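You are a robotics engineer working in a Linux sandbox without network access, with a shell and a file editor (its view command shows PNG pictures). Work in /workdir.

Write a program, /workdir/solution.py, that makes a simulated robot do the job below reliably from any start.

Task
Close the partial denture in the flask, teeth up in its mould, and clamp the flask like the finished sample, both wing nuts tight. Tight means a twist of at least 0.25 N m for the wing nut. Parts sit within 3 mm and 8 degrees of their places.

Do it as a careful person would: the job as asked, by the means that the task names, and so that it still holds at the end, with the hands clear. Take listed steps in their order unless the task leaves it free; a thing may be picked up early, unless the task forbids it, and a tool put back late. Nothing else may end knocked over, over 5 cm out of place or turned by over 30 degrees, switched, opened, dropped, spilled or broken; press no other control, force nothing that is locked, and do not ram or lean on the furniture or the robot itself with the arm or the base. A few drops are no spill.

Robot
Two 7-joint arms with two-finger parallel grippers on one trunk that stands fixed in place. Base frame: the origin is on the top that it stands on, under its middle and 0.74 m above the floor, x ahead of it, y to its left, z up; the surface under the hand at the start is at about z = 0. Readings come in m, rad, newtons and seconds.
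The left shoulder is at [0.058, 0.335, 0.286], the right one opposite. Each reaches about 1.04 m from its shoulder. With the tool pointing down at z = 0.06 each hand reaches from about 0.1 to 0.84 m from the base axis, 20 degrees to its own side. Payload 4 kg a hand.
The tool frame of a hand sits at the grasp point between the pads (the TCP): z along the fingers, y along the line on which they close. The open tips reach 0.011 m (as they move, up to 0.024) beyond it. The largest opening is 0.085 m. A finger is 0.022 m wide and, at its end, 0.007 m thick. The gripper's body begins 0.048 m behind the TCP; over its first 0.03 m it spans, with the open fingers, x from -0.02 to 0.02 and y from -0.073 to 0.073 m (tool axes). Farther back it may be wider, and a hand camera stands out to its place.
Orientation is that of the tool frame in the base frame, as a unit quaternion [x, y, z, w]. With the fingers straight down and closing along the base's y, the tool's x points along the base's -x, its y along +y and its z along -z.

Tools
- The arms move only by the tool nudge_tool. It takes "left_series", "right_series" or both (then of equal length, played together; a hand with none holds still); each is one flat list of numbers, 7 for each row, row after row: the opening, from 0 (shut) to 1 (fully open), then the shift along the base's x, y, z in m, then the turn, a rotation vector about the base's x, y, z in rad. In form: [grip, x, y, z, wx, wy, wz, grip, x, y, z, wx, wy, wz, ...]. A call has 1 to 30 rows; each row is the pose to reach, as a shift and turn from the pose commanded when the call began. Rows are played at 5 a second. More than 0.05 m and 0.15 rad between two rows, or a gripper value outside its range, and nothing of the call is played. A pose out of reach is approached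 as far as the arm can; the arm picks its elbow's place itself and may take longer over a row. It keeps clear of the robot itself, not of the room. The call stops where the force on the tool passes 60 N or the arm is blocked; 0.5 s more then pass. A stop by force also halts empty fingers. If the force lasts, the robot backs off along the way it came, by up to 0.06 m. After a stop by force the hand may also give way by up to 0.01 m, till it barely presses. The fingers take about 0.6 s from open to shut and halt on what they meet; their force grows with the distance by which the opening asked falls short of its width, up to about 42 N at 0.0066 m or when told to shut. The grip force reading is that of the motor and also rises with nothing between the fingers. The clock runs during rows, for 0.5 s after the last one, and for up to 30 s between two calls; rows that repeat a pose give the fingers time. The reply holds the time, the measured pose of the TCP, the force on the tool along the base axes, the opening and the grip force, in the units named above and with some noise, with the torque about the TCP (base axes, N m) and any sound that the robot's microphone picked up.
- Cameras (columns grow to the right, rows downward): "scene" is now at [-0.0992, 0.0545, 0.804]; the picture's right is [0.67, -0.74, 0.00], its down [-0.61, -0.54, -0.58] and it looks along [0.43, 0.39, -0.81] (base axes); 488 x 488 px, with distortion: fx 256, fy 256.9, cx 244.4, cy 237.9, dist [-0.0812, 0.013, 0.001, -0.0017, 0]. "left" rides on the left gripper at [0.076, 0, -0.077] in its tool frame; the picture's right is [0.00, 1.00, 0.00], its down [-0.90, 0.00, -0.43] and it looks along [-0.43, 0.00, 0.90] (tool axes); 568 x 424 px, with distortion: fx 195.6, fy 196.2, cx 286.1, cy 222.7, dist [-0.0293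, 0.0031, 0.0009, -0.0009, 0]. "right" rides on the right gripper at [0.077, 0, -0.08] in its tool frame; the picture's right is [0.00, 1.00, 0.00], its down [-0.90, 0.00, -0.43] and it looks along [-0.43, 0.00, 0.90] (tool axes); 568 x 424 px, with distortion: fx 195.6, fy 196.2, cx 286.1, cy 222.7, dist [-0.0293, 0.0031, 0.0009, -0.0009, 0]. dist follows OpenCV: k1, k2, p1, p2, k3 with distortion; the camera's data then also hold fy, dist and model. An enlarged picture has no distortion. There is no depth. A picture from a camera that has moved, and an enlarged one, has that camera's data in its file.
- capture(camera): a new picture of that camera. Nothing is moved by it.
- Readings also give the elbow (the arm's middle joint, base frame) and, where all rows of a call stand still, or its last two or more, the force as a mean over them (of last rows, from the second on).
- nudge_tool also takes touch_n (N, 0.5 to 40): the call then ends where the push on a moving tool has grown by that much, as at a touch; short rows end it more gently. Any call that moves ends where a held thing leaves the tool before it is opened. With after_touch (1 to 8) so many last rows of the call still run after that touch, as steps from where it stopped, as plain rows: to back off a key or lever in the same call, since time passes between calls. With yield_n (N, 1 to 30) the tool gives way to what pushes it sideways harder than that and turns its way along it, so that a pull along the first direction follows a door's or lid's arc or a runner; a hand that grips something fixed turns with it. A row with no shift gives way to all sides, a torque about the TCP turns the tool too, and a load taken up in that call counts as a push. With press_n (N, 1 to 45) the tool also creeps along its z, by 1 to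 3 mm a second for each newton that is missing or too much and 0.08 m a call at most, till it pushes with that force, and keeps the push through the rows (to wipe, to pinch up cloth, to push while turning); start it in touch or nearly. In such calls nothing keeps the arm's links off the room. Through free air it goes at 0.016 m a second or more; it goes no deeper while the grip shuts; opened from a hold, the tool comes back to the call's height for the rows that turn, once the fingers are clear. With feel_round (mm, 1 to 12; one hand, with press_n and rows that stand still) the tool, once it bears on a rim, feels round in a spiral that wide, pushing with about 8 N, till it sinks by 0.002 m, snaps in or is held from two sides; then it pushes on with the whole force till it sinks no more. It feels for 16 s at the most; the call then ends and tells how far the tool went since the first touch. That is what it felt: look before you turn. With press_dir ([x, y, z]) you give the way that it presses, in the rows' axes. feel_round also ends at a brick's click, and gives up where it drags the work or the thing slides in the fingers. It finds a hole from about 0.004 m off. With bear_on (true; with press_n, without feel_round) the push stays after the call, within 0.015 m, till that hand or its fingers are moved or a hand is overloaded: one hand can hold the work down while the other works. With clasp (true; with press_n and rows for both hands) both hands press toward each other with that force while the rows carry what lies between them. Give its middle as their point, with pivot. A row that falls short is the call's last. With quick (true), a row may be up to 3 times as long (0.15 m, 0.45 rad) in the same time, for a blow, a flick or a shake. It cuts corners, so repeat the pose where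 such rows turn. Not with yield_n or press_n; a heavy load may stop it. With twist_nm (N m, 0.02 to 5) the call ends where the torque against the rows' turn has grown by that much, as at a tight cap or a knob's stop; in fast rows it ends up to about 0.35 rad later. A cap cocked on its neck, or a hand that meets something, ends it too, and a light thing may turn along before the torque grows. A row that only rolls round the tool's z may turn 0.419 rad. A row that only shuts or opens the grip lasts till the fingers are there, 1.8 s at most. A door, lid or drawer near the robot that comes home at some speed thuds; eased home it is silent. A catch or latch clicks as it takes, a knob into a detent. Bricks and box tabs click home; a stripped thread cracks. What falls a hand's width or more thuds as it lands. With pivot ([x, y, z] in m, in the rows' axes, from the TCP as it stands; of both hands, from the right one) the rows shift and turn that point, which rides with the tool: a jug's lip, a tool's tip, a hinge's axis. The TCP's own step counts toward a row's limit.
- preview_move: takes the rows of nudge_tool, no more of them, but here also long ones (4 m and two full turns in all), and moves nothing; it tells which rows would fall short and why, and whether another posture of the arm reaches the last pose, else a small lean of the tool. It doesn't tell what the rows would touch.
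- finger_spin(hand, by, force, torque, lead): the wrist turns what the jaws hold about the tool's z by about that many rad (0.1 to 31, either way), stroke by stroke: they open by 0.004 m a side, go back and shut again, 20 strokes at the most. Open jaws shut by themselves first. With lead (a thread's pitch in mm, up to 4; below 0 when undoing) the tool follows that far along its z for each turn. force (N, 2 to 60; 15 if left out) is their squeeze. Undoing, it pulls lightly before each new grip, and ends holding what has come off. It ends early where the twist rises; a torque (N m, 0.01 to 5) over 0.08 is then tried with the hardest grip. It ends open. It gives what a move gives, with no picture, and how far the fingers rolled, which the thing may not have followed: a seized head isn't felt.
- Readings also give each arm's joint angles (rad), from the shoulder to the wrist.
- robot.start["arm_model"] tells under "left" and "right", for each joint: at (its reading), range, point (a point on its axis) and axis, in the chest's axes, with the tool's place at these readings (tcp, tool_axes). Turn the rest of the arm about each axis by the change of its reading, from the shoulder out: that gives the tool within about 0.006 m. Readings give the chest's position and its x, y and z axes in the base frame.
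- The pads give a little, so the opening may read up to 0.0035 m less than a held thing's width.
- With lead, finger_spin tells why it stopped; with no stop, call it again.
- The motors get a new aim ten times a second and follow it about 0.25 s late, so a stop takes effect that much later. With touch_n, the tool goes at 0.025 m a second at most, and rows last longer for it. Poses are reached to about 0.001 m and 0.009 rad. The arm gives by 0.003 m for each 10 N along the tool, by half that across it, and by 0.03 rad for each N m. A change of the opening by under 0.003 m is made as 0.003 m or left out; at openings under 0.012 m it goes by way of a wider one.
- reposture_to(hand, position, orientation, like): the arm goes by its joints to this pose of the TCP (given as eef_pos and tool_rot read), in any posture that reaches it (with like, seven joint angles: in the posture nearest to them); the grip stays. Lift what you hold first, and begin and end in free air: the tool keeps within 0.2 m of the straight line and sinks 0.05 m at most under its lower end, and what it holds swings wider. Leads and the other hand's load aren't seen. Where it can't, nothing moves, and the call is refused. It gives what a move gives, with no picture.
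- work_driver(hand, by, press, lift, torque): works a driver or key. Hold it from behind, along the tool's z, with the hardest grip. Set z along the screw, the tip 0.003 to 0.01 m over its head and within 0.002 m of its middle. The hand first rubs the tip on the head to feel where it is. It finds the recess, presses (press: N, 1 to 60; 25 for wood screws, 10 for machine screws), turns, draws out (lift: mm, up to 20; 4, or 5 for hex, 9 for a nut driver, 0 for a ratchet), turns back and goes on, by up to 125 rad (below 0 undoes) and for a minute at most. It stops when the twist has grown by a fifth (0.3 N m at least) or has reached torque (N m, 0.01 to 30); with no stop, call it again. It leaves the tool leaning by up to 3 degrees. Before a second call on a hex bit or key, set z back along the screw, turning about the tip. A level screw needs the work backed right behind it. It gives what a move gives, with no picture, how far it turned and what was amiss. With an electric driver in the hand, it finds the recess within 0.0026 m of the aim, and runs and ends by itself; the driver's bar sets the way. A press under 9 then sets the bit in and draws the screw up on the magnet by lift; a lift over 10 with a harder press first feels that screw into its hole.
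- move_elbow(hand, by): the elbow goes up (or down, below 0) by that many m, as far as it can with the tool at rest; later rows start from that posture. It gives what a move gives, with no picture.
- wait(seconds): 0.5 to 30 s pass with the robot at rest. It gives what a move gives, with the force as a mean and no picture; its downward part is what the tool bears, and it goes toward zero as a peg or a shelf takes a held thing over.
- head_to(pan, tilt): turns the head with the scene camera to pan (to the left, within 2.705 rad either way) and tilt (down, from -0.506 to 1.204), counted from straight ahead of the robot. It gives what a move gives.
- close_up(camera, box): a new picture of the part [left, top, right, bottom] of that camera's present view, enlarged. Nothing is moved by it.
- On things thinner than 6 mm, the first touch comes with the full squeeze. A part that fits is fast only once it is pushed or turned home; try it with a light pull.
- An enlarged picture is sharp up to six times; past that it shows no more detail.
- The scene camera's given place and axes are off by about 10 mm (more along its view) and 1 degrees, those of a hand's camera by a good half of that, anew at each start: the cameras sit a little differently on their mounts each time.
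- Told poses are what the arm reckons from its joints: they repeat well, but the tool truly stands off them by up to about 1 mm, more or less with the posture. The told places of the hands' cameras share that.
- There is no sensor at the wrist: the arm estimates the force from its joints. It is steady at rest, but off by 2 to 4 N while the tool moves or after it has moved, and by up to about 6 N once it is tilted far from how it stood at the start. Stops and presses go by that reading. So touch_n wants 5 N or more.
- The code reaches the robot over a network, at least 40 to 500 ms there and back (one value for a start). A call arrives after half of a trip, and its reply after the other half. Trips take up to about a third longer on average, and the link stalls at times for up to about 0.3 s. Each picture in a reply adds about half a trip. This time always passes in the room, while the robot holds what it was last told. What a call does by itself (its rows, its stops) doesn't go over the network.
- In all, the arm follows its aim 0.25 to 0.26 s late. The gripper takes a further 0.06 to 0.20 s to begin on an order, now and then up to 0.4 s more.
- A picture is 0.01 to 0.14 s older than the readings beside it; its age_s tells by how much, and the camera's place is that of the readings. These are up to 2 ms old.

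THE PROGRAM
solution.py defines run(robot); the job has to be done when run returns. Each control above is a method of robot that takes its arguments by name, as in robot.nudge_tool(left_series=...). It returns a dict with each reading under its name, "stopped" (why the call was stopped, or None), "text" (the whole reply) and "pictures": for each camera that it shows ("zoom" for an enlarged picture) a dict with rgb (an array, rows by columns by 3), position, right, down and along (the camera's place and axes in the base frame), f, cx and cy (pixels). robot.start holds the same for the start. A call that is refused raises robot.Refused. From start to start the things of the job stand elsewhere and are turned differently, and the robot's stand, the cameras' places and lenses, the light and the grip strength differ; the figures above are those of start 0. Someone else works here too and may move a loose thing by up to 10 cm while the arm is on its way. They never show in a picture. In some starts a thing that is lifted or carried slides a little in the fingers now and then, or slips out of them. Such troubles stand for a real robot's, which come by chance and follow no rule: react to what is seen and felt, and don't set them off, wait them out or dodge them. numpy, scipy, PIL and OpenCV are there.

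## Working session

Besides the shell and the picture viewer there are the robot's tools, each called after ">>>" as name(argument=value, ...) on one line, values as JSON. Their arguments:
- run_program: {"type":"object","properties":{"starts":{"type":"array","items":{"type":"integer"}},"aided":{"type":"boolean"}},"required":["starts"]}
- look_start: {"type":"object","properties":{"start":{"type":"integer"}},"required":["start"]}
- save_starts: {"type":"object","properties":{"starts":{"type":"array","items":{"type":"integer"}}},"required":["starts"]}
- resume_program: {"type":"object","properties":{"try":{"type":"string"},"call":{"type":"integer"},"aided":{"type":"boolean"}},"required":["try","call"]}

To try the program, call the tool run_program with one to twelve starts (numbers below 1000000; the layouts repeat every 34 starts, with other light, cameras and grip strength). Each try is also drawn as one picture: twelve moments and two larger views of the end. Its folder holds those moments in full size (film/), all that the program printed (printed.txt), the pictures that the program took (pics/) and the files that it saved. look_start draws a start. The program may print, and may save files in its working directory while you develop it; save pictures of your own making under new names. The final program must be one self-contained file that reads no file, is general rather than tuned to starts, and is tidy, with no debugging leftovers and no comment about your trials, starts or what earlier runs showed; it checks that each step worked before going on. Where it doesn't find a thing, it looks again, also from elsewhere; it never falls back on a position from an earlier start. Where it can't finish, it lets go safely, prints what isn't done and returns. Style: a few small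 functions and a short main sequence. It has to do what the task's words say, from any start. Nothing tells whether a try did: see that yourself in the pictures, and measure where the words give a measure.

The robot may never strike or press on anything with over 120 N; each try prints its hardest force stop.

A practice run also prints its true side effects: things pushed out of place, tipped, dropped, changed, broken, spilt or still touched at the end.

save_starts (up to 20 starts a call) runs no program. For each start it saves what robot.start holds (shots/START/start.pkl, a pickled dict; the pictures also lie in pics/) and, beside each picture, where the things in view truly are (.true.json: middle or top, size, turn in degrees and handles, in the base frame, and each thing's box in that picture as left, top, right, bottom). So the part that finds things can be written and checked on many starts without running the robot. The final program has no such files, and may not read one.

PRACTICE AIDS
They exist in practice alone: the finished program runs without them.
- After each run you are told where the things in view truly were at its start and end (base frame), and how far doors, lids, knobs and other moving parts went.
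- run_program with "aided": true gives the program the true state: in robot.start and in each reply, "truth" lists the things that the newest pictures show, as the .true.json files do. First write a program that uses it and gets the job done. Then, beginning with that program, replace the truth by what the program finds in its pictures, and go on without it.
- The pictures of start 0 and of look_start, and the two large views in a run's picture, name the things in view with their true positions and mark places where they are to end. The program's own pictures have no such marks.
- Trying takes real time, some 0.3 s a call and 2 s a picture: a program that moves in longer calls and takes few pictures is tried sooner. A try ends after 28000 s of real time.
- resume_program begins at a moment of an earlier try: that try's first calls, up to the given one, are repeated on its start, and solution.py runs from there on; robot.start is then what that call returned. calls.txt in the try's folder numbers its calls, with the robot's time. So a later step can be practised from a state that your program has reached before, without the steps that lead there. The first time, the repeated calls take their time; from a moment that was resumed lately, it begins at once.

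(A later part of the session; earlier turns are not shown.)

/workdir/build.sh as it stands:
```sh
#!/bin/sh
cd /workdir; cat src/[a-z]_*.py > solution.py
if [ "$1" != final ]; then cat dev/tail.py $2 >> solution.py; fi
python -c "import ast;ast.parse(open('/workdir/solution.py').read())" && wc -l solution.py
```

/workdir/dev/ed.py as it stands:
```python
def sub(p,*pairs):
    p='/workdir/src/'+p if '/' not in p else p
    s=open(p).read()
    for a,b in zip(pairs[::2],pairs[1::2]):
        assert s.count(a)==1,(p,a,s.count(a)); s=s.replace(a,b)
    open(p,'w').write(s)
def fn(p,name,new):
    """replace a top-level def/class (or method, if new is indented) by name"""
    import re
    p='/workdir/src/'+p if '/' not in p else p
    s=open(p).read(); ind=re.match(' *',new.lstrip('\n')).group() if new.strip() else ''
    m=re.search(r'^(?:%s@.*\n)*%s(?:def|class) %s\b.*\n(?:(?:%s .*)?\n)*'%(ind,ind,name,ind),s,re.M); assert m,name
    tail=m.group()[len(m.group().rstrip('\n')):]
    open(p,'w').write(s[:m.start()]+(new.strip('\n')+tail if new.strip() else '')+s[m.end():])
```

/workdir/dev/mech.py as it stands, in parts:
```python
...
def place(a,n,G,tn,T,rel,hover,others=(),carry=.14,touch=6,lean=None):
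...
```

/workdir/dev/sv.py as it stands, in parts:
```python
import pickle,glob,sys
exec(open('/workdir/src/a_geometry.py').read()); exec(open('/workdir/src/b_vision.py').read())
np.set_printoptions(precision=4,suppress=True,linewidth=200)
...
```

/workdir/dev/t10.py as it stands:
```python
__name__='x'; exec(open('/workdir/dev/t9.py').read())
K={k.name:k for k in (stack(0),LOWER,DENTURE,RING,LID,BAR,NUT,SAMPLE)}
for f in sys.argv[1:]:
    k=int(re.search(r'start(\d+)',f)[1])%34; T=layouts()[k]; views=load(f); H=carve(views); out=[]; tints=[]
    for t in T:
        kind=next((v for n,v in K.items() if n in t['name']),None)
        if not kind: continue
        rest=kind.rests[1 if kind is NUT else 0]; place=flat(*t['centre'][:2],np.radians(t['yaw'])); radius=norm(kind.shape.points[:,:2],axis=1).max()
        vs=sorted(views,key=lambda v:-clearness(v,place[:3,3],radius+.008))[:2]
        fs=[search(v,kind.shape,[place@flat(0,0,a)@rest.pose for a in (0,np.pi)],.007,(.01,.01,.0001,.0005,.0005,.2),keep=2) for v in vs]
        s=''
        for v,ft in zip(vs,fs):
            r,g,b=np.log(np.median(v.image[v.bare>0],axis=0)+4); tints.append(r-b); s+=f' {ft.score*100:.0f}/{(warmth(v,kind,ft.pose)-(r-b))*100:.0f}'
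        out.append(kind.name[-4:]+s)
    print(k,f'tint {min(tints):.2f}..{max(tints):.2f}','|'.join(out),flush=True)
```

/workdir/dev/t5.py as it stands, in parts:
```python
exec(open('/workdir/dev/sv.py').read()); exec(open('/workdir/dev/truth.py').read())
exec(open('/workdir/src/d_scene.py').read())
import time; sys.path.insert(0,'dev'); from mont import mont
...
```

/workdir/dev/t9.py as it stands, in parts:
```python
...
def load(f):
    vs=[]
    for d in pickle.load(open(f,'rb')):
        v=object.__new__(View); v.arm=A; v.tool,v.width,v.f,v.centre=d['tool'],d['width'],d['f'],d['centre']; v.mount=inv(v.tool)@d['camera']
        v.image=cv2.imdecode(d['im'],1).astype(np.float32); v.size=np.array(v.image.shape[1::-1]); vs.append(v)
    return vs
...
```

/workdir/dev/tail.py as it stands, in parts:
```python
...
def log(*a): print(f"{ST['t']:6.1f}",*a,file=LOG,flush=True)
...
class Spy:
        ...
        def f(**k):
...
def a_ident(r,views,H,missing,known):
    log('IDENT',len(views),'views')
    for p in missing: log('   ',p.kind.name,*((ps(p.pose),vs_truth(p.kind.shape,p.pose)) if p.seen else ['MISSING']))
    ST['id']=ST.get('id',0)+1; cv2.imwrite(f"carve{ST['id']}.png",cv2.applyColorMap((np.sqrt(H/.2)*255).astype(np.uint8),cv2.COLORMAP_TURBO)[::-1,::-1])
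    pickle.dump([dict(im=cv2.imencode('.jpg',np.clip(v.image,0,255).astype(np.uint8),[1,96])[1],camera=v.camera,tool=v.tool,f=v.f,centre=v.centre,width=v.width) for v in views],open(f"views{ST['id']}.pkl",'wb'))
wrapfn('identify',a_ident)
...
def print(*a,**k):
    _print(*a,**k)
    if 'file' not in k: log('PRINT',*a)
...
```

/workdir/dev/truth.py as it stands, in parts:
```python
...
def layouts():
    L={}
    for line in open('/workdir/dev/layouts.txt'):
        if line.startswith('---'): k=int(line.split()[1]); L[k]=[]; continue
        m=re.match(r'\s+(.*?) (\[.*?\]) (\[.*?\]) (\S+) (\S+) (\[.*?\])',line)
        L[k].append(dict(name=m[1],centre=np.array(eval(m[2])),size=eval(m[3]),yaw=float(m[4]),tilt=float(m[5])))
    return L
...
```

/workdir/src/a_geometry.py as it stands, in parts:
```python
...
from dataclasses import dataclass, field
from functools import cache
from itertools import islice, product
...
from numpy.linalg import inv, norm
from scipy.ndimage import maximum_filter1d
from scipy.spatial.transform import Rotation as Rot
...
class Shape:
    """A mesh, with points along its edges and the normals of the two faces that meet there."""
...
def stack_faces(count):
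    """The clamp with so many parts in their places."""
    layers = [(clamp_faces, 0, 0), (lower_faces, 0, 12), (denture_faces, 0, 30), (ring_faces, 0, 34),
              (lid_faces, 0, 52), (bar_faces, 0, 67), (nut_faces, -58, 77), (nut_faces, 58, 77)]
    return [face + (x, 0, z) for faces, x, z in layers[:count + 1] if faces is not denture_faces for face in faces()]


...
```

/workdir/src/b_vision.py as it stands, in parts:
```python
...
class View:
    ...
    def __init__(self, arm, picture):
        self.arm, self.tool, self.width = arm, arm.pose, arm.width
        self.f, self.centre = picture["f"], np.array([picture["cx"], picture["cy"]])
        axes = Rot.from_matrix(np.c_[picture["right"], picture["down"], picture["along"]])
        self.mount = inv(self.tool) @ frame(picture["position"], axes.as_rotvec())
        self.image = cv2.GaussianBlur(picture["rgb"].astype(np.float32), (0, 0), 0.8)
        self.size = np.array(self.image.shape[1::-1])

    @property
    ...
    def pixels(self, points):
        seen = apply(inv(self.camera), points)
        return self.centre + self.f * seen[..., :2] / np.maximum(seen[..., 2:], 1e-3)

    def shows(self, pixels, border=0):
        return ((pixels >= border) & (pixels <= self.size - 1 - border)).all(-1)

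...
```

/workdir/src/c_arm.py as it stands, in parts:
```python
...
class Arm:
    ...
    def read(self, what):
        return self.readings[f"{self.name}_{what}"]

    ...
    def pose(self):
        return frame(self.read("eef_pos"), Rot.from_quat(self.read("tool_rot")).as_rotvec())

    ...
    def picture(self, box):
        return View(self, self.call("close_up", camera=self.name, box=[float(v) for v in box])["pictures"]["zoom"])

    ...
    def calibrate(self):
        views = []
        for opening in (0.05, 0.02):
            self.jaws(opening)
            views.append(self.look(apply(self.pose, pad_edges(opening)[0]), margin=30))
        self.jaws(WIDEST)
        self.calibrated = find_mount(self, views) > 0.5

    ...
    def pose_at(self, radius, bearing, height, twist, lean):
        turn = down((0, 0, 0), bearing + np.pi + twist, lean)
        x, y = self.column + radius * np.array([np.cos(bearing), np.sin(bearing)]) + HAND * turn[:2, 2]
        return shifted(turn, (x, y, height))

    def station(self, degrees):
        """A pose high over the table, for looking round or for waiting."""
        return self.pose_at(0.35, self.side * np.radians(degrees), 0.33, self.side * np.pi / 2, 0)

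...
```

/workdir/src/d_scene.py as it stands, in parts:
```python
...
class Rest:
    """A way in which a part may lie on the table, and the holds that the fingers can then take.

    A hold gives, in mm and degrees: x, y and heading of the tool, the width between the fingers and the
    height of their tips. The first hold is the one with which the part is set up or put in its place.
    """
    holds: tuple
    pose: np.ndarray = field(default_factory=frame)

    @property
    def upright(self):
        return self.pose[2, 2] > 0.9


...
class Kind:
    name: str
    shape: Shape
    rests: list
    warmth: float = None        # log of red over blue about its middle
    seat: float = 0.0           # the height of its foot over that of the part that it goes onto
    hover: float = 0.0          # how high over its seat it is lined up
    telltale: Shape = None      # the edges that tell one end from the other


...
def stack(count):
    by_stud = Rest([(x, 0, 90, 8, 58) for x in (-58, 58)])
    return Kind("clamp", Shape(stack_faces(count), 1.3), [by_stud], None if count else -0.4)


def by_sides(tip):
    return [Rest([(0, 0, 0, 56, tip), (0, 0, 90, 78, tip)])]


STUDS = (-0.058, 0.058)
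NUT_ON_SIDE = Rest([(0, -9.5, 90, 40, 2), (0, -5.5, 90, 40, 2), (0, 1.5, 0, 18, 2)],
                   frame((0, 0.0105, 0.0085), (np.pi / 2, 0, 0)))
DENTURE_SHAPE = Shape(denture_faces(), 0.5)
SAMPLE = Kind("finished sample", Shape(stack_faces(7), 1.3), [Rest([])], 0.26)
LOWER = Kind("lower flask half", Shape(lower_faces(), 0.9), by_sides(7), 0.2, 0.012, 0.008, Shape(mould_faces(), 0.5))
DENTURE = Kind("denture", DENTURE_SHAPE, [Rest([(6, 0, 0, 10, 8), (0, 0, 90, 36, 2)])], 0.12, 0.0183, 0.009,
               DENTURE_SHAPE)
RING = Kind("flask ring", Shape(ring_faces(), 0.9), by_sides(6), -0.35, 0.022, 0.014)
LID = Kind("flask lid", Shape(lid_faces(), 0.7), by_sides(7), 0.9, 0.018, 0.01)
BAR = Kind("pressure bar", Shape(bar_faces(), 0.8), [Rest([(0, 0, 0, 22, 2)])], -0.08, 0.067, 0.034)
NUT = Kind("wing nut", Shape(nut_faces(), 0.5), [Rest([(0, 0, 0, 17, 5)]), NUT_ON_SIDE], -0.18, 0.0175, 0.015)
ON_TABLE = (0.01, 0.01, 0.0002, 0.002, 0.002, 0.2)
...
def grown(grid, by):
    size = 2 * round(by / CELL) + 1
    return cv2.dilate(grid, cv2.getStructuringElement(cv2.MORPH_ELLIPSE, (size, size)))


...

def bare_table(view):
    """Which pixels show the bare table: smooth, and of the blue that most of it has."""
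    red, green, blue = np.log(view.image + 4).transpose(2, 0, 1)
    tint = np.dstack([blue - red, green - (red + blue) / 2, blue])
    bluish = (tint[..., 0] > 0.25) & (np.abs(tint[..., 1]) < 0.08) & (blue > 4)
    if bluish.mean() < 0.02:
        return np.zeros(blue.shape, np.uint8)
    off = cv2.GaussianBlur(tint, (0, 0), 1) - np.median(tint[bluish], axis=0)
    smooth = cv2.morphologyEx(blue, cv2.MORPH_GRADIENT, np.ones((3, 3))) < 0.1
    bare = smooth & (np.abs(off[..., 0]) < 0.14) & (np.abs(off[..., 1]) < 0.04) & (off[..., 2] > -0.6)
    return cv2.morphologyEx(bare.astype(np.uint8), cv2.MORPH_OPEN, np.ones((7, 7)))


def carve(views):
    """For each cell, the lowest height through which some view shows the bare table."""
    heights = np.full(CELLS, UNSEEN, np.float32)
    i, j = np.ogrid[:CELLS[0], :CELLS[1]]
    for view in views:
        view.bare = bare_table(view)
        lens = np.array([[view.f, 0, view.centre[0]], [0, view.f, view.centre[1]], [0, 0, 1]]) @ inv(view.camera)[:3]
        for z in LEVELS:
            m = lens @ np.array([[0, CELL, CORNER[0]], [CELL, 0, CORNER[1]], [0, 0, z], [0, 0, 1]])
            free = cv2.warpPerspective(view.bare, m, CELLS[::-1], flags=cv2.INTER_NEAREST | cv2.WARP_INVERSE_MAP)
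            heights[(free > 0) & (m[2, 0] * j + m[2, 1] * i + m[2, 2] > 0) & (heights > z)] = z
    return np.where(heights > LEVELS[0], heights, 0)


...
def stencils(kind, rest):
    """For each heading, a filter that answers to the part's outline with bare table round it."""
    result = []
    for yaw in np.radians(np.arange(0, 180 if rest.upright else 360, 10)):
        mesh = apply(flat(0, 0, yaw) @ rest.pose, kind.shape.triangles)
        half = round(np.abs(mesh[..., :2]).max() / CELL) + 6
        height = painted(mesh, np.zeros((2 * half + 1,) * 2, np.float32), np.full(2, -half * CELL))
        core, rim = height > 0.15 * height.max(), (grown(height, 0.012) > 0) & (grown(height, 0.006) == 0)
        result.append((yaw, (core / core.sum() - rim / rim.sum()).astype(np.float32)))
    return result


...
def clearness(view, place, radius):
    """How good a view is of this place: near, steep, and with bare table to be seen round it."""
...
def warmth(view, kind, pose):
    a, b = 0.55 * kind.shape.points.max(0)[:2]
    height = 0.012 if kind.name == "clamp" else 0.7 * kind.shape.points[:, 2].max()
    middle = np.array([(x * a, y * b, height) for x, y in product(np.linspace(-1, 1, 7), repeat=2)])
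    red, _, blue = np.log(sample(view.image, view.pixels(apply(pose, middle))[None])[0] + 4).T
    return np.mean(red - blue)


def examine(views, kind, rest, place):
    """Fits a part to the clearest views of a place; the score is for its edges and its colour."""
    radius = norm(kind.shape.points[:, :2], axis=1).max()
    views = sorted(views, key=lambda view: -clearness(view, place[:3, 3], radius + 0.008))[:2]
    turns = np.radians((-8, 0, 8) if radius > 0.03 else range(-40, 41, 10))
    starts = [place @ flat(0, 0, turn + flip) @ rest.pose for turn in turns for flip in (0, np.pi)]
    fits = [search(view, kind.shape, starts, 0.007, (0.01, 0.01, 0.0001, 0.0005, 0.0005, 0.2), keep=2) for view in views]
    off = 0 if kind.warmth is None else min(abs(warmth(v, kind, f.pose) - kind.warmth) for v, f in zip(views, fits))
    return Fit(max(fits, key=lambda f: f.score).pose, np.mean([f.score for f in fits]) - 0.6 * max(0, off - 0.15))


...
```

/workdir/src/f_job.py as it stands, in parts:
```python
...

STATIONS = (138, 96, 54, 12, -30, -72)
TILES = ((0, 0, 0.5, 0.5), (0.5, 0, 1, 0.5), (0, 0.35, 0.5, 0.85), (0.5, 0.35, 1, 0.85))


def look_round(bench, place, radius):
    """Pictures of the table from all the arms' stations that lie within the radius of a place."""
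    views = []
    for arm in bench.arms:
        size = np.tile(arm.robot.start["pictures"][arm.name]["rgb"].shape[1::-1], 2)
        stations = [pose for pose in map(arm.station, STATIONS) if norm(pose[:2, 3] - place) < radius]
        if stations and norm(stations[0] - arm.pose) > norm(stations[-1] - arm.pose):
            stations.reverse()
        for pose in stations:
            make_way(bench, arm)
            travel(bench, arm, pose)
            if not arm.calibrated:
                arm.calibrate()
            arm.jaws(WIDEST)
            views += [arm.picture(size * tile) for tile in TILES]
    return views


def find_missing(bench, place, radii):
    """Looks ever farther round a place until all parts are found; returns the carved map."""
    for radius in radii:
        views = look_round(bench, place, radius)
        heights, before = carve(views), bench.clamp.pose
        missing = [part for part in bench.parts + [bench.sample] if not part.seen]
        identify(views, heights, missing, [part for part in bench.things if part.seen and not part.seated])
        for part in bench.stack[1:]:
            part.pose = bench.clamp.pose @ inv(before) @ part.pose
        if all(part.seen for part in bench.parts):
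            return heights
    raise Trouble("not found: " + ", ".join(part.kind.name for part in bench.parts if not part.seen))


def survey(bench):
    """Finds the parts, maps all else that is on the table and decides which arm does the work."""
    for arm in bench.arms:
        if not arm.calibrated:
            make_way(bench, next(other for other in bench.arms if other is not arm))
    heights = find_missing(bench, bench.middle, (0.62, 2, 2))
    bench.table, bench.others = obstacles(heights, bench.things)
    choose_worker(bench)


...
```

View /workdir/dev/m1.png

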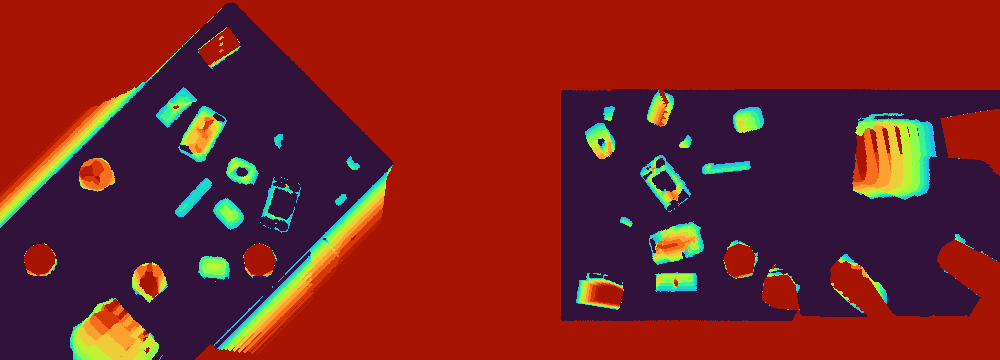

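```bash
cd /workdir; sed -i "s/^__name__='x'; exec(open('\/workdir\/dev\/t9.py').read())/exec(open('\/workdir\/dev\/t9.py').read().split('if __name__')[0])/" dev/t10.py; (python dev/t10.py runs/028_start{0,2,3,4,5,6}/views1.pkl runs/026_start1/views1.pkl > /tmp/a.txt & python dev/t10.py runs/028_start{7,8,9,10,11,12}/views1.pkl > /tmp/b.txt; wait); cat /tmp/a.txt /tmp/b.txt; cat > /tmp/v.py <<'E'
exec(open('/workdir/dev/t9.py').read().split('if __name__')[0])
ims=[]
for k in (8,3,10):
    views=load(f'runs/028_start{k}/views1.pkl'); carve(views); c=layouts()[k][0]['centre']*(1,1,0)
    for v in sorted(views,key=lambda v:-clearness(v,c,.09))[:2]:
        im=np.clip(v.image,0,255).astype(np.uint8)[:,:,::-1].copy(); cs,_=cv2.findContours(v.bare,cv2.RETR_LIST,cv2.CHAIN_APPROX_NONE); cv2.drawContours(im,cs,-1,(0,0,255),1); ims.append(cv2.resize(im,(480,360)))
cv2.imwrite('dev/m1.png',cv2.vconcat([cv2.hconcat(ims[0::2]),cv2.hconcat(ims[1::2])]))
E
python /tmp/v.py
```

```text
0 tint -0.39..-0.35 lamp 59/11 71/11|half 71/65 72/65|ture 64/51 64/53|ring 62/1 70/75| lid 77/132 56/130| bar 67/33 65/35| nut 69/13 59/29| nut 51/22 53/24|mple 57/66 54/73
2 tint -0.35..-0.32 lamp 75/8 66/8|half 80/58 81/56|ture 73/47 70/43|ring 72/15 73/53| lid 76/127 75/128| bar 77/31 75/32| nut 59/19 55/26| nut 68/10 67/16|mple 72/64 71/69
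3 tint -0.39..-0.35 lamp 64/8 60/12|half 70/44 0/-2|ture 58/50 57/52|ring 59/4 0/-0| lid 70/133 69/134| bar 66/32 74/32| nut 61/16 0/-0| nut 0/-0 0/-1
4 tint -0.33..-0.30 lamp 79/7 78/2|half 84/60 80/61|ture 71/49 0/47|ring 73/4 71/3| lid 79/132 75/134| bar 80/31 77/31| nut 69/14 67/15| nut 69/13 68/13|mple 71/64 70/69
5 tint -0.47..-0.44 lamp 67/10 73/9|half 72/63 66/64|ture 64/55 69/53|ring 74/22 70/95| lid 72/136 71/136| bar 72/32 82/35| nut 66/12 66/14| nut 62/17 65/16|mple 65/66 63/72
6 tint -0.46..-0.41 lamp 74/8 74/21|half 82/66 86/65|ture 71/53 76/53|ring 71/10 81/51| lid 69/130 71/128| bar 81/34 81/35| nut 67/22 75/27| nut 73/10 73/12|mple 69/71 71/63
1 tint -0.35..-0.30 lamp 70/7 68/9|half 75/66 79/66|ture 63/51 62/51|ring 66/4 76/14| lid 67/136 68/130| bar 83/34 78/34| nut 67/9 61/22| nut 68/20 57/14|mple 63/69 67/57
7 tint -0.35..-0.30 lamp 77/3 71/10|half 75/55 79/44|ture 73/37 64/35|ring 76/11 80/40| lid 76/128 82/123| bar 77/32 69/30| nut 69/10 69/13| nut 71/9 70/10
8 tint -0.44..-0.39 lamp 72/11 66/9|half 82/65 72/64|ture 71/52 70/51|ring 68/3 66/38| lid 73/137 67/134| bar 80/35 67/38| nut 78/15 67/12| nut 58/20 76/19|mple 64/65 54/75
9 tint -0.48..-0.41 lamp 74/20 64/8|half 81/61 79/62|ture 68/50 67/46|ring 69/8 70/23| lid 77/132 76/127| bar 81/35 77/36| nut 65/16 74/11| nut 59/13 60/15|mple 61/71 64/64
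10 tint -0.39..-0.34 lamp 66/16 74/4|half 78/63 84/64|ture 70/55 0/0|ring 77/25 77/24| lid 80/137 70/137| bar 74/33 73/33| nut 69/12 0/32| nut 71/16 0/-1|mple 69/65 67/72
11 tint -0.34..-0.29 lamp 71/11 61/8|half 66/64 75/63|ture 70/48 65/46|ring 66/5 61/6| lid 74/129 74/129| bar 65/33 79/31| nut 62/16 64/18| nut 58/23 58/25|mple 56/69 59/63
12 tint -0.50..-0.46 lamp 70/8 70/8|half 79/65 72/66|ture 68/53 70/51|ring 71/6 77/40| lid 68/123 73/111| bar 76/33 83/34| nut 62/11 69/17| nut 79/10 58/12
```

View /workdir/dev/m1.png

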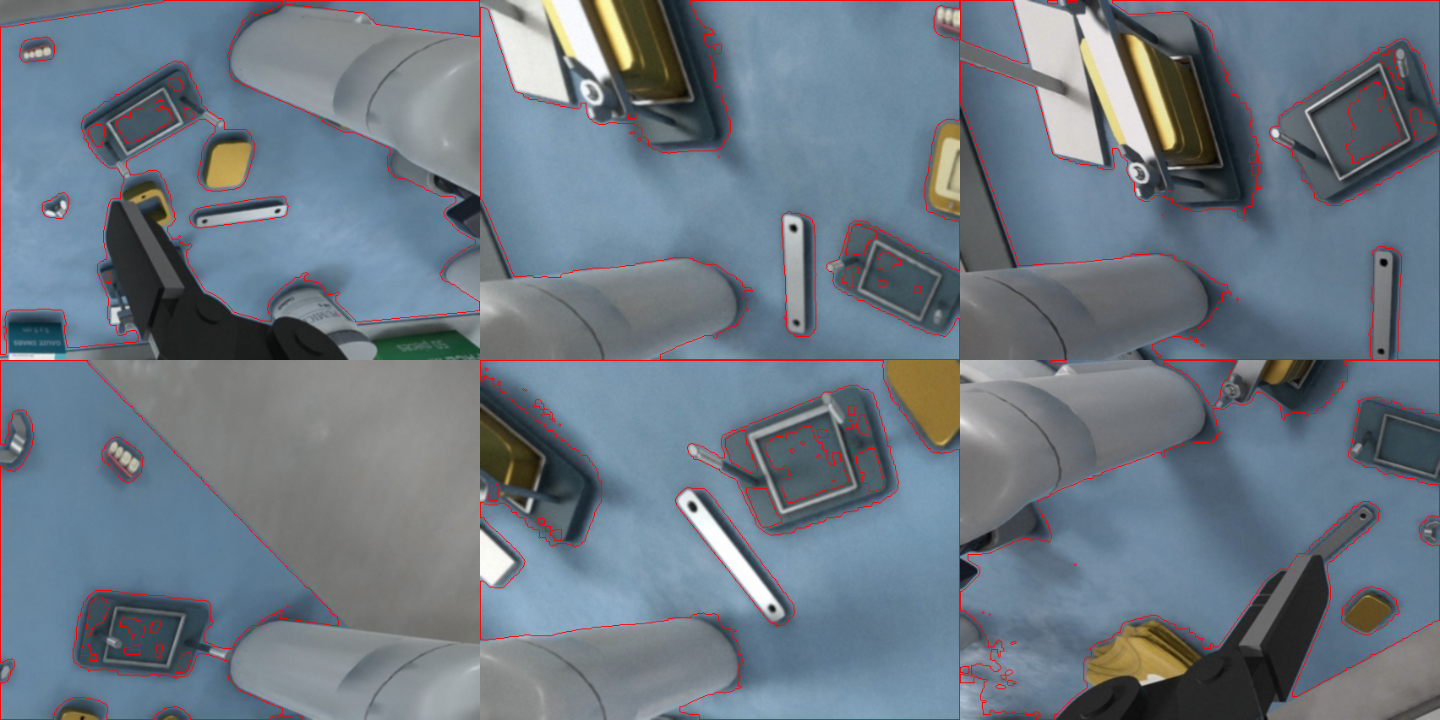

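```bash
cd /workdir; cat > /tmp/v.py <<'E'
exec(open('/workdir/dev/t9.py').read().split('if __name__')[0])
views=load(f'runs/028_start3/views2.pkl'); H=carve(views)
for t in layouts()[3][:8]:
    c=t['centre']*(1,1,0); print(t['name'],[(i,round(clearness(v,c,.03),2),v.pixels(c).round().tolist()) for i,v in enumerate(views) if v.shows(v.pixels(c),-40)][:7])
print(views[0].size,views[0].f,views[0].centre,views[1].centre,views[2].centre)
E
python /tmp/v.py; grep "at left\|at right" runs/028_start3/log.txt | head -22 | cut -c1-70
```

```text
flask clamp [(0, 0, [154.0, 3.0]), (4, np.float64(0.84), [392.0, 124.0]), (8, np.float64(0.02), [500.0, 326.0]), (10, np.float64(0.09), [502.0, 31.0]), (14, np.float64(0.0), [470.0, 181.0]), (18, np.float64(0.01), [363.0, 241.0]), (22, np.float64(0.02), [218.0, 221.0])]
lower flask half [(8, 0, [568.0, 201.0]), (9, 0, [6.0, 202.0]), (12, 0, [570.0, 449.0]), (13, 0, [8.0, 448.0]), (14, 0, [572.0, 156.0]), (15, 0, [6.0, 156.0]), (18, np.float64(0.0), [455.0, 274.0])]
partial denture [(8, 0, [566.0, 25.0]), (9, 0, [4.0, 28.0]), (13, np.float64(2.16), [75.0, 380.0]), (15, np.float64(2.16), [74.0, 86.0]), (18, np.float64(1.14), [535.0, 267.0]), (19, 0, [-32.0, 266.0]), (22, np.float64(0.05), [361.0, 321.0])]
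flask ring [(13, np.float64(0.0), [80.0, 290.0]), (15, 0, [79.0, -6.0]), (18, 0, [579.0, 226.0]), (19, 0, [12.0, 225.0]), (22, np.float64(0.0), [421.0, 316.0]), (35, 0, [545.0, 448.0]), (42, 0, [404.0, 450.0])]
flask lid [(4, np.float64(0.0), [536.0, 34.0]), (5, 0, [-26.0, 37.0]), (9, np.float64(0.0), [58.0, 366.0]), (11, np.float64(0.0), [57.0, 72.0]), (14, np.float64(0.0), [529.0, 255.0]), (15, 0, [-38.0, 254.0]), (18, np.float64(0.0), [365.0, 310.0])]
pressure bar [(0, np.float64(0.5), [202.0, 199.0]), (4, np.float64(0.43), [309.0, 234.0]), (8, np.float64(0.48), [379.0, 321.0]), (10, np.float64(0.48), [377.0, 26.0]), (12, 0, [382.0, 407.0]), (14, np.float64(0.61), [380.0, 114.0]), (16, 0, [333.0, 449.0])]
wing nut [(13, 0, [162.0, 410.0]), (15, np.float64(1.78), [163.0, 117.0]), (18, 0, [573.0, 316.0]), (19, 0, [6.0, 315.0]), (22, np.float64(0.0), [362.0, 367.0]), (42, 0, [314.0, 427.0])]
wing nut [(12, 0, [559.0, 225.0]), (13, 0, [-3.0, 227.0]), (16, 0, [556.0, 453.0]), (17, 0, [-6.0, 453.0]), (18, 0, [559.0, 161.0]), (19, 0, [-8.0, 161.0]), (22, np.float64(0.0), [442.0, 271.0])]
[568 421] 361.4 [568.2 440.7] [  6.2 440.7] [570.7 148.2]
   3.1   at left [265.2 612.6 329.8 | 144.1 0.0 -179.9] [-17.   6.  42
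  15.3   at right [265.6 -612.9 330.2 | -143.9 -0.1 -179.9] [ 14.  20.
  18.6   at left [23.7 678.6 329.8 | -174.2 -0.1 -179.8] [-43.   8.  6
  30.4   at left [265.7 613.0 330.3 | 144.1 0.0 179.7] [-17.   6.  41.
  36.1   at left [401.9 402.9 329.9 | 101.9 0.0 179.8] [  6.   5.  20.
  41.9   at left [363.8 155.4 330.3 | 60.1 0.0 180.0] [ 29.   6.  -1. 
  69.2   at left [167.9 -2.4 330.0 | 18.1 -0.1 -179.9] [ 53.   7. -22.
  74.9   at left [363.3 154.7 329.6 | 59.8 -0.1 -179.9] [ 28.   6.  -2
  80.6   at left [402.1 402.8 330.0 | 101.9 0.3 179.9] [  4.   5.  18.
  86.3   at left [265.5 612.9 329.7 | 144.0 -0.1 179.8] [-20.   6.  38
  92.0   at left [23.5 678.6 330.4 | -173.9 -0.0 -179.7] [-43.   8.  6
  97.8   at left [-199.7 564.1 330.0 | -132.2 -0.0 -179.9] [-75.  12. 
 104.7   at left [265.4 613.0 330.0 | 144.3 0.3 -180.0] [-17.   6.  42
 109.3   at right [-199.9 -564.1 329.9 | 132.0 0.1 179.8] [-71.  20.  
 120.7   at right [23.6 -678.4 329.8 | 173.9 0.2 -179.7] [-28.  19.  9
 126.4   at right [265.3 -612.9 330.6 | -143.9 -0.0 179.7] [ 14.  20. 
 132.1   at right [402.8 -403.2 329.6 | -102.1 -0.0 179.8] [ 55.  19. 
 137.9   at right [362.5 -155.0 329.9 | -60.0 0.0 -180.0] [ 98.  19.  
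 143.6   at right [168.1 2.8 330.0 | -17.8 -0.2 179.9] [139.  17.  87.
 163.9   at right [266.0 -612.7 330.0 | -144.0 0.1 -180.0] [ 14.  19. 
 168.5   at left [-200.3 563.9 329.9 | -132.1 0.0 179.9] [-75.  12.  7
 174.2   at left [23.8 677.7 330.2 | -173.9 -0.2 179.9] [-42.   8.  62
```

```bash
cd /workdir; python - <<'E'
exec(open('dev/ed.py').read())
sub('b_vision.py','''        self.image = cv2.GaussianBlur(picture["rgb"].astype(np.float32), (0, 0), 0.8)
        self.size = np.array(self.image.shape[1::-1])
''','''        self.rgb, self.size = picture["rgb"], np.array(picture["rgb"].shape[1::-1])

    @property
    @lru_cache(maxsize=6)
    def image(self):
        return cv2.GaussianBlur(self.rgb.astype(np.float32), (0, 0), 0.8)
''')
sub('a_geometry.py','from functools import cache','from functools import cache, lru_cache')
fn('d_scene.py','bare_table','''
def bare_table(view):
    """Which pixels show the bare table (smooth, and of the blue that most of it has), and its warmth."""
    red, green, blue = np.log(view.image + 4).transpose(2, 0, 1)
    tint = np.dstack([blue - red, green - (red + blue) / 2, blue])
    bluish = (tint[..., 0] > 0.2) & (np.abs(tint[..., 1]) < 0.08) & (blue > 4)
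    if bluish.mean() < 0.02:
        return np.zeros(blue.shape, np.uint8), 0.0
    usual = np.median(tint[bluish], axis=0)
    off = cv2.GaussianBlur(tint, (0, 0), 1) - usual
    smooth = cv2.morphologyEx(blue, cv2.MORPH_GRADIENT, np.ones((3, 3))) < 0.1
    bare = smooth & (np.abs(off[..., 0]) < 0.14) & (np.abs(off[..., 1]) < 0.04) & (off[..., 2] > -0.6)
    _, patches = cv2.connectedComponents(cv2.morphologyEx(bare.astype(np.uint8), cv2.MORPH_OPEN, np.ones((7, 7))))
    bright = np.bincount(patches.ravel(), off[..., 2].ravel() + 0.3) > 0
    return (bright[patches] & (patches > 0)).astype(np.uint8), -usual[0]
''')
sub('d_scene.py','view.bare = bare_table(view)','view.bare, view.warmth = bare_table(view)',
'    return np.mean(red - blue)','    return np.mean(red - blue) - view.warmth',
'''    views = sorted(views, key=lambda view: -clearness(view, place[:3, 3], radius + 0.008))[:2]
''','''    clear = np.array([clearness(view, place[:3, 3], radius + 0.008) for view in views])
    views = [views[i] for i in np.argsort(-clear)[:2] if clear[i] >= 0.3 * clear.max()]
''','''    off = 0 if kind.warmth is None else min(abs(warmth(v, kind, f.pose) - kind.warmth) for''','''    off = 0 if rest.warmth is None else min(abs(warmth(v, kind, f.pose) - rest.warmth) for''',
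'''    warmth: float = None        # log of red over blue about its middle
''','',
'''    holds: tuple
''','''    holds: list
    warmth: float = None        # log of red over blue about its middle, less that of the table
''',
'''    by_stud = Rest([(x, 0, 90, 8, 58) for x in (-58, 58)])
    return Kind("clamp", Shape(stack_faces(count), 1.3), [by_stud], None if count else -0.4)''',
'''    by_stud = Rest([(x, 0, 90, 8, 58) for x in (-58, 58)], None if count else 0.1)
    return Kind("clamp", Shape(stack_faces(count), 1.3), [by_stud])''',
'''def by_sides(tip):
    return [Rest([(0, 0, 0, 56, tip), (0, 0, 90, 78, tip)])]''','''def by_sides(tip, warmth):
    return [Rest([(0, 0, 0, 56, tip), (0, 0, 90, 78, tip)], warmth)]''',
'''(0, 1.5, 0, 18, 2)],
''','''(0, 1.5, 0, 18, 2)], 0.17,
''','[Rest([])], 0.26)','[Rest([], 0.66)])','by_sides(7), 0.2, ','by_sides(7, 0.58), ','(0, 0, 90, 36, 2)])], 0.12, ','(0, 0, 90, 36, 2)], 0.48)], ',
'by_sides(6), -0.35, ','by_sides(6, 0.15), ','by_sides(7), 0.9, ','by_sides(7, 1.28), ','[Rest([(0, 0, 0, 22, 2)])], -0.08, ','[Rest([(0, 0, 0, 22, 2)], 0.33)], ',
'[Rest([(0, 0, 0, 17, 5)]), NUT_ON_SIDE], -0.18, ','[Rest([(0, 0, 0, 17, 5)], 0.25), NUT_ON_SIDE], ')
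sub('c_arm.py','''    def station(self, degrees):
        """A pose high over the table, for looking round or for waiting."""
        return self.pose_at(0.35, self.side * np.radians(degrees), 0.33, self.side * np.pi / 2, 0)''',
'''    def station(self, degrees, radius=0.35, twist=90):
        """A pose high over the table, for looking round or for waiting."""
        return self.pose_at(radius, self.side * np.radians(degrees), 0.33, self.side * np.radians(twist), 0)''')
sub('f_job.py','''STATIONS = (138, 96, 54, 12, -30, -72)
TILES = ((0, 0, 0.5, 0.5), (0.5, 0, 1, 0.5), (0, 0.35, 0.5, 0.85), (0.5, 0.35, 1, 0.85))
''','''STATIONS = np.array((138, 96, 54, 12, -30, -72))
OUTLOOKS = ((0, 0.35, 90), (21, 0.5, -90), (10, 0.45, 0))       # added bearing, radius and twist
TILES = [(x, y, x + 0.5, y + 0.5) for x in (0, 0.25, 0.5) for y in (0, 0.35)]
''','def look_round(bench, place, radius):','def look_round(bench, place, radius, outlook):',
'''        stations = [pose for pose in map(arm.station, STATIONS) if norm(pose[:2, 3] - place) < radius]
''','''        stations = [arm.station(bearing, *outlook[1:]) for bearing in STATIONS + outlook[0]]
        stations = [pose for pose in stations if norm(pose[:2, 3] - place) < radius]
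''','''    for radius in radii:
        views = look_round(bench, place, radius)
''','''    views = []
    for radius, outlook in zip(radii, OUTLOOKS):
        views += look_round(bench, place, radius, outlook)
''','(0.62, 2, 2)','(0.62, 0.8, 2)')
sub('dev/tail.py',"cv2.imencode('.jpg',np.clip(v.image,0,255).astype(np.uint8),[1,96])[1]","cv2.imencode('.jpg',v.rgb,[1,97])[1],raw=1")
sub('dev/t9.py',"v.image=cv2.imdecode(d['im'],1).astype(np.float32); v.size=np.array(v.image.shape[1::-1])","v.rgb=cv2.imdecode(d['im'],1); v.size=np.array(v.rgb.shape[1::-1])")
E
./build.sh dev; (python dev/t9.py runs/028_start{3,8,4,0,2,5}/views1.pkl > /tmp/a.txt & python dev/t9.py runs/028_start{10,9,6,7,11,12}/views1.pkl > /tmp/b.txt; wait); cat /tmp/a.txt /tmp/b.txt
```

```text
1568 solution.py
028_start3/views1.pkl 16 32s lamp 2/0.50 | half 2/0.66 | ture 1/0.56 | ring MISSING [(4, 0.56)] |  lid 2/0.69 |  bar 1/0.65 |  nut 2/0.54 |  nut MISSING [(3, 0.32), (3, 0.54), (1, -0.06), (1, -0.02)] | mple 0/0.46
028_start8/views1.pkl 32 34s lamp 2/0.50 | half 2/0.72 | ture 1/0.64 | ring 2/0.64 |  lid 2/0.65 |  bar 2/0.61 |  nut 1/0.70 |  nut 1/0.60 | mple 2/0.54
028_start4/views1.pkl 16 34s lamp 0/0.69 | half 0/0.78 | ture 2/0.64 | ring 1/0.67 |  lid 1/0.72 |  bar 1/0.48 |  nut 1/0.60 |  nut 1/0.57 | mple 1/0.48
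028_start0/views1.pkl 32 37s lamp 4/0.61 | half 4/0.70 | ture 4/0.57 | ring MISSING [(3, 0.57)] |  lid 4/0.65 |  bar 3/0.60 |  nut 5/0.59 |  nut 6/0.44 | mple 5/0.46
028_start2/views1.pkl 28 34s lamp 4/0.65 | half 3/0.76 | ture 3/0.64 | ring 1/0.68 |  lid 4/0.71 |  bar 3/0.40 |  nut 3/0.60 |  nut 5/0.57 | mple 3/0.51
028_start5/views1.pkl 32 34s lamp 1/0.65 | half 2/0.72 | ture 2/0.57 | ring 2/0.69 |  lid 1/0.70 |  bar 2/0.71 |  nut 2/0.60 |  nut 1/0.56 | mple 2/0.47
028_start10/views1.pkl 16 37s lamp 1/0.56 | half 1/0.76 | ture 2/0.64 | ring MISSING [(11, 0.61)] |  lid 1/0.70 |  bar 5/0.41 |  nut 1/0.63 |  nut 2/0.60 | mple MISSING [(4, 0.47)]
028_start9/views1.pkl 36 37s lamp 1/0.62 | half 1/0.80 | ture 1/0.59 | ring 1/0.64 |  lid 1/0.70 |  bar 2/0.48 |  nut 1/0.63 |  nut 1/0.52 | mple 1/0.57
028_start6/views1.pkl 28 34s lamp 2/0.67 | half 2/0.79 | ture 1/0.63 | ring 2/0.72 |  lid 2/0.66 |  bar 2/0.68 |  nut 1/0.65 |  nut 1/0.62 | mple 2/0.48
028_start7/views1.pkl 28 38s lamp 1/0.69 | half 1/0.73 | ture 2/0.61 | ring 1/0.73 |  lid 2/0.75 |  bar 1/0.65 |  nut 1/0.67 |  nut 1/0.61 | mple 0/0.51
028_start11/views1.pkl 16 38s lamp 1/0.61 | half 2/0.66 | ture 1/0.60 | ring MISSING [(5, 0.59)] |  lid 3/0.72 |  bar 1/0.68 |  nut 1/0.57 |  nut 1/0.51 | mple 1/0.45
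028_start12/views1.pkl 32 30s lamp 3/0.65 | half 4/0.72 | ture 4/0.63 | ring 4/0.62 |  lid 2/0.63 |  bar 4/0.74 |  nut 4/0.58 |  nut 4/0.56 | mple 0/0.46
```

```bash
cd /workdir; python - <<'E'
exec(open('dev/ed.py').read())
sub('d_scene.py','''        core, rim = height > 0.15 * height.max(), (grown(height, 0.012) > 0) & (grown(height, 0.006) == 0)
''','''        core, whole = height > 0.15 * height.max(), binary_fill_holes(height).astype(np.uint8)
        rim = grown(whole, 0.012) - grown(whole, 0.006)
''')
sub('a_geometry.py','import maximum_filter1d','import binary_fill_holes, maximum_filter1d')
E
./build.sh dev; (python dev/t9.py runs/028_start{3,0}/views1.pkl > /tmp/a.txt & python dev/t9.py runs/028_start{10,11}/views1.pkl > /tmp/b.txt; wait); cat /tmp/a.txt /tmp/b.txt
```

```text
1569 solution.py
028_start3/views1.pkl 16 33s lamp 2/0.50 | half 2/0.66 | ture 1/0.56 | ring 1/0.56 |  lid 2/0.69 |  bar 1/0.65 |  nut 2/0.54 |  nut MISSING [(3, 0.32), (3, 0.54), (1, -0.06), (1, -0.02)] | mple 0/0.46
028_start0/views1.pkl 32 37s lamp 4/0.61 | half 4/0.70 | ture 4/0.57 | ring 4/0.57 |  lid 4/0.65 |  bar 3/0.60 |  nut 5/0.59 |  nut 6/0.44 | mple 5/0.46
028_start10/views1.pkl 16 38s lamp 1/0.56 | half 1/0.76 | ture 2/0.64 | ring 1/0.61 |  lid 1/0.70 |  bar 5/0.41 |  nut 1/0.63 |  nut 2/0.60 | mple MISSING [(4, 0.47)]
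028_start11/views1.pkl 16 35s lamp 1/0.61 | half 2/0.66 | ture 1/0.60 | ring 1/0.59 |  lid 3/0.72 |  bar 1/0.68 |  nut 1/0.57 |  nut 1/0.51 | mple 1/0.45
```

>>> run_program(starts=[3,0], aided=true)

```text
start 3: the program ran to its end; ended at 1087 s after 843 calls; force stops 0; side effects: none; picture: runs/029_start3/film.png
truly, at the start (base frame, m): flask clamp middle [0.318, 0.403, 0.047], turned -15.0 degrees; lower flask half middle [0.368, 0.531, 0.016], turned -92.0 degrees; partial denture middle [0.342, 0.648, 0.008], turned 2.0 degrees; flask ring middle [0.261, 0.704, 0.012], turned -132.0 degrees; flask lid middle [0.459, 0.386, 0.008], turned -77.0 degrees; pressure bar middle [0.187, 0.381, 0.005], turned 90.0 degrees; wing nut middle [0.438, 0.714, 0.009], turned -59.0 degrees; wing nut middle [0.163, 0.668, 0.009], turned 120.0 degrees; folded yellow t-shirt middle [0.302, -0.055, 0.031], turned 91.0 degrees; folded yellow t-shirt middle [0.299, -0.059, 0.01], turned 89.0 degrees
truly, at the end (base frame, m): flask clamp middle [0.353, 0.387, 0.047], turned -93.0 degrees; lower flask half middle [0.353, 0.386, 0.028], turned -93.0 degrees; partial denture middle [0.353, 0.386, 0.038], turned -93.0 degrees; flask ring middle [0.353, 0.386, 0.046], turned -93.0 degrees; flask lid middle [0.353, 0.386, 0.06], turned 87.0 degrees; pressure bar middle [0.354, 0.387, 0.072], turned 88.0 degrees; wing nut middle [0.438, 0.714, 0.009], turned -59.0 degrees; wing nut middle [0.148, 0.655, 0.009], turned 121.0 degrees; finished sample middle [0.054, 0.57, 0.049], turned 105.0 degrees; sample sign middle [-0.061, 0.57, 0.081], turned 90.0 degrees; gauze box middle [-0.096, 0.79, 0.03], turned 81.0 degrees
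Stopped, as the work does not get on. Not done: the wing nut is not in its place; the wing nut is not in its place

start 0: the program ran to its end; ended at 1145 s after 963 calls; force stops 0; side effects: none; picture: runs/029_start0/film.png
truly, at the start (base frame, m): flask clamp middle [0.429, 0.599, 0.047], turned 1.0 degrees; lower flask half middle [0.467, 0.446, 0.016], turned 173.0 degrees; partial denture middle [0.223, 0.511, 0.008], turned -144.0 degrees; flask ring middle [0.246, 0.714, 0.012], turned -63.0 degrees; flask lid middle [0.338, 0.425, 0.008], turned 58.0 degrees; pressure bar middle [0.211, 0.355, 0.005], turned 92.0 degrees; wing nut middle [0.254, 0.597, 0.009], turned 69.0 degrees; wing nut middle [0.353, 0.73, 0.009], turned 139.0 degrees; folded yellow t-shirt middle [0.352, -0.105, 0.031], turned 91.0 degrees; folded yellow t-shirt middle [0.349, -0.109, 0.01], turned 89.0 degrees; finished sample middle [0.104, 0.52, 0.049], turned 105.0 degrees
truly, at the end (base frame, m): flask clamp middle [0.429, 0.599, 0.047], turned 1.0 degrees; lower flask half middle [0.429, 0.599, 0.028], turned -179.0 degrees; partial denture middle [0.429, 0.599, 0.038], turned -179.0 degrees; flask ring middle [0.429, 0.599, 0.046], turned -179.0 degrees; flask lid middle [0.429, 0.599, 0.06], turned 1.0 degrees; pressure bar middle [0.43, 0.599, 0.072], turned -178.0 degrees; wing nut middle [0.3, 0.566, 0.009], turned 68.0 degrees; wing nut middle [0.343, 0.712, 0.009], turned 138.0 degrees; finished sample middle [0.104, 0.52, 0.049], turned 105.0 degrees; sample sign middle [-0.011, 0.52, 0.081], turned 90.0 degrees; gauze box middle [-0.046, 0.74, 0.03], turned 81.0 degrees
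truly, parts that move: teal box right back ear turns from 90 (shut) to 0 (open) degrees: 0 at the start, 0 to 0 on the way, 0 at the end
Trouble: the pressure bar slipped out of the fingers
Trouble: the wing nut is not where it was
Stopped, as the work does not get on. Not done: the wing nut is not in its place; the wing nut is not in its place
```

```bash
cd /workdir; grep "MOVE\|PRINT\|LOST\|sank\|preview:" runs/029_start0/log.txt | cut -c1-200 | awk 'NR<26'; echo; grep "MOVE\|PRINT\|LOST" runs/029_start3/log.txt | cut -c1-150 | awk 'NR<14'
```

```text
 106.3 MOVE lower flask half left seat w56 r0.42 tw-23 lean-0 -> r0.45 tw-35 [425.7 600.3 12.0 | -178.4 0.0 0.0] (real 160s, previews 14)
 133.2   sank 3.1 of 10.7 True [1.0, -0.1, -3.0]
 134.4   sank 3.1 of 7.6 False [-0.2, -1.1, 7.8]
 137.6 MOVE denture left relay w10 r0.35 tw-10 lean-20 -> r0.38 tw-38 [272.6 541.7 0.0 | 174.5 0.0 0.0] (real 213s, previews 18)
 155.8   sank 11.7 of 13.5 True [-0.3, -1.3, 0.9]
 158.6 MOVE denture left seat w10 r0.30 tw-51 lean-0 -> r0.45 tw-36 [427.0 600.4 30.3 | -178.7 0.0 0.0] (real 237s, previews 22)
 183.8   sank 7.4 of 11.5 True [-2.1, 0.3, 1.5]
 186.2 MOVE flask ring left seat w56 r0.43 tw53 lean-0 -> r0.46 tw-35 [427.0 600.5 34.0 | 1.3 0.0 0.0] (real 283s, previews 26)
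 218.4   sank 13.7 of 16.9 True [-1.3, -0.9, -0.9]
 220.8 MOVE flask lid left seat w56 r0.29 tw38 lean-0 -> r0.46 tw-35 [427.4 600.4 52.0 | 1.5 0.0 0.0] (real 335s, previews 30)
 245.2   sank 8.9 of 12.1 True [0.7, 1.4, -1.0]
 255.3 MOVE pressure bar right relay w22 r0.62 tw17 lean15 -> r0.64 tw31 [359.8 320.0 0.0 | 92.3 0.0 0.0] (real 383s, previews 35)
 281.4   sank 12.0 of 13.5 False [0.3, 0.6, 0.3]
 295.6 MOVE pressure bar left seat w22 r0.30 tw-86 lean-0 -> r0.46 tw-35 [426.6 599.8 67.0 | -178.6 0.0 0.0] (real 423s, previews 40)
 314.9 LOST [('sk clamp', [0.429, 0.599, 0.047], 0), ('ask half', [0.429, 0.599, 0.028], 0), (' denture', [0.429, 0.599, 0.038], 0), ('ask ring', [0.429, 0.599, 0.046], 0), ('lask lid', [0.429, 0.599,
 314.9 PRINT Trouble: the pressure bar slipped out of the fingers
 335.1 MOVE pressure bar left seat w22 r0.32 tw-83 lean-0 -> r0.46 tw-35 [426.6 599.8 67.0 | -178.6 0.0 0.0] (real 481s, previews 47)
 368.1   sank 34.1 of 36.0 False [-0.7, 0.7, 2.2]
 373.5 MOVE wing nut left relay w40 r0.50 tw-5 lean-0 -> r0.48 tw-5 [334.5 704.8 8.5 | 139.0 0.0 90.0] (real 534s, previews 51)
 390.3   sank 12.5 of 13.5 True [-1.4, 1.1, 1.9]
 392.9 MOVE wing nut left relay w40 r0.48 tw-5 lean-0 -> r0.48 tw-5 [334.5 704.8 8.5 | 139.0 0.0 90.0] (real 556s, previews 55)
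 409.2   sank 11.6 of 13.5 True [-1.0, 0.8, 1.7]
 411.6 MOVE wing nut left relay w40 r0.48 tw-5 lean-0 -> r0.48 tw-5 [334.5 704.8 8.5 | 139.0 0.0 90.0] (real 579s, previews 59)
 427.3   sank 11.6 of 13.5 False [-2.3, -1.3, 3.3]
 430.1 MOVE wing nut left relay w40 r0.48 tw-5 lean-0 -> r0.48 tw-5 [334.5 704.8 8.5 | 139.0 0.0 90.0] (real 602s, previews 63)

  44.5 MOVE clamp left relay w8 r0.32 tw65 lean-0 -> r0.29 tw-5 [354.0 389.6 0.0 | 85.3 0.0 0.0] (real 103s, previews 8)
  88.4 MOVE lower flask half left seat w56 r0.37 tw54 lean-0 -> r0.30 tw74 [354.0 389.6 12.0 | -94.7 0.0 0.0] (real 128s, previews 12)
 120.7 MOVE denture left seat w10 r0.43 tw-45 lean-0 -> r0.30 tw-103 [352.4 386.1 30.3 | -92.8 0.0 0.0] (real 179s, previews 16)
 155.1 MOVE flask ring left seat w56 r0.42 tw-13 lean-0 -> r0.30 tw76 [353.4 386.7 34.0 | 87.1 0.0 0.0] (real 228s, previews 20)
 192.0 MOVE flask lid left seat w56 r0.40 tw-86 lean-0 -> r0.30 tw77 [352.3 385.1 52.0 | -92.6 0.0 0.0] (real 279s, previews 24)
 235.7 MOVE pressure bar left relay w22 r0.31 tw-156 lean45 -> r0.53 tw-117 [418.4 641.7 0.0 | 129.9 0.0 0.0] (real 354s, previews 42)
 273.5 MOVE pressure bar left seat w22 r0.47 tw89 lean-0 -> r0.30 tw77 [351.7 385.0 67.0 | 87.6 0.0 0.0] (real 400s, previews 46)
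 304.6 MOVE wing nut left relay w40 r0.36 tw-43 lean-0 -> r0.34 tw-44 [138.0 648.3 8.5 | 119.3 0.0 90.0] (real 445s, previews 50)
 324.3 MOVE wing nut left relay w40 r0.34 tw-44 lean-0 -> r0.34 tw-44 [138.0 648.3 8.5 | 119.3 0.0 90.0] (real 469s, previews 54)
 344.3 MOVE wing nut left relay w40 r0.34 tw-44 lean-0 -> r0.34 tw-44 [138.0 648.3 8.5 | 119.3 0.0 90.0] (real 493s, previews 58)
 363.4 MOVE wing nut left relay w40 r0.34 tw-44 lean-0 -> r0.34 tw-44 [138.0 648.3 8.5 | 119.3 0.0 90.0] (real 516s, previews 62)
 383.5 MOVE wing nut left relay w40 r0.34 tw-44 lean-0 -> r0.34 tw-44 [138.0 648.3 8.5 | 119.3 0.0 90.0] (real 540s, previews 66)
 400.5 MOVE wing nut left relay w40 r0.34 tw-44 lean-0 -> r0.34 tw-44 [138.0 648.3 8.5 | 119.3 0.0 90.0] (real 562s, previews 70)
```

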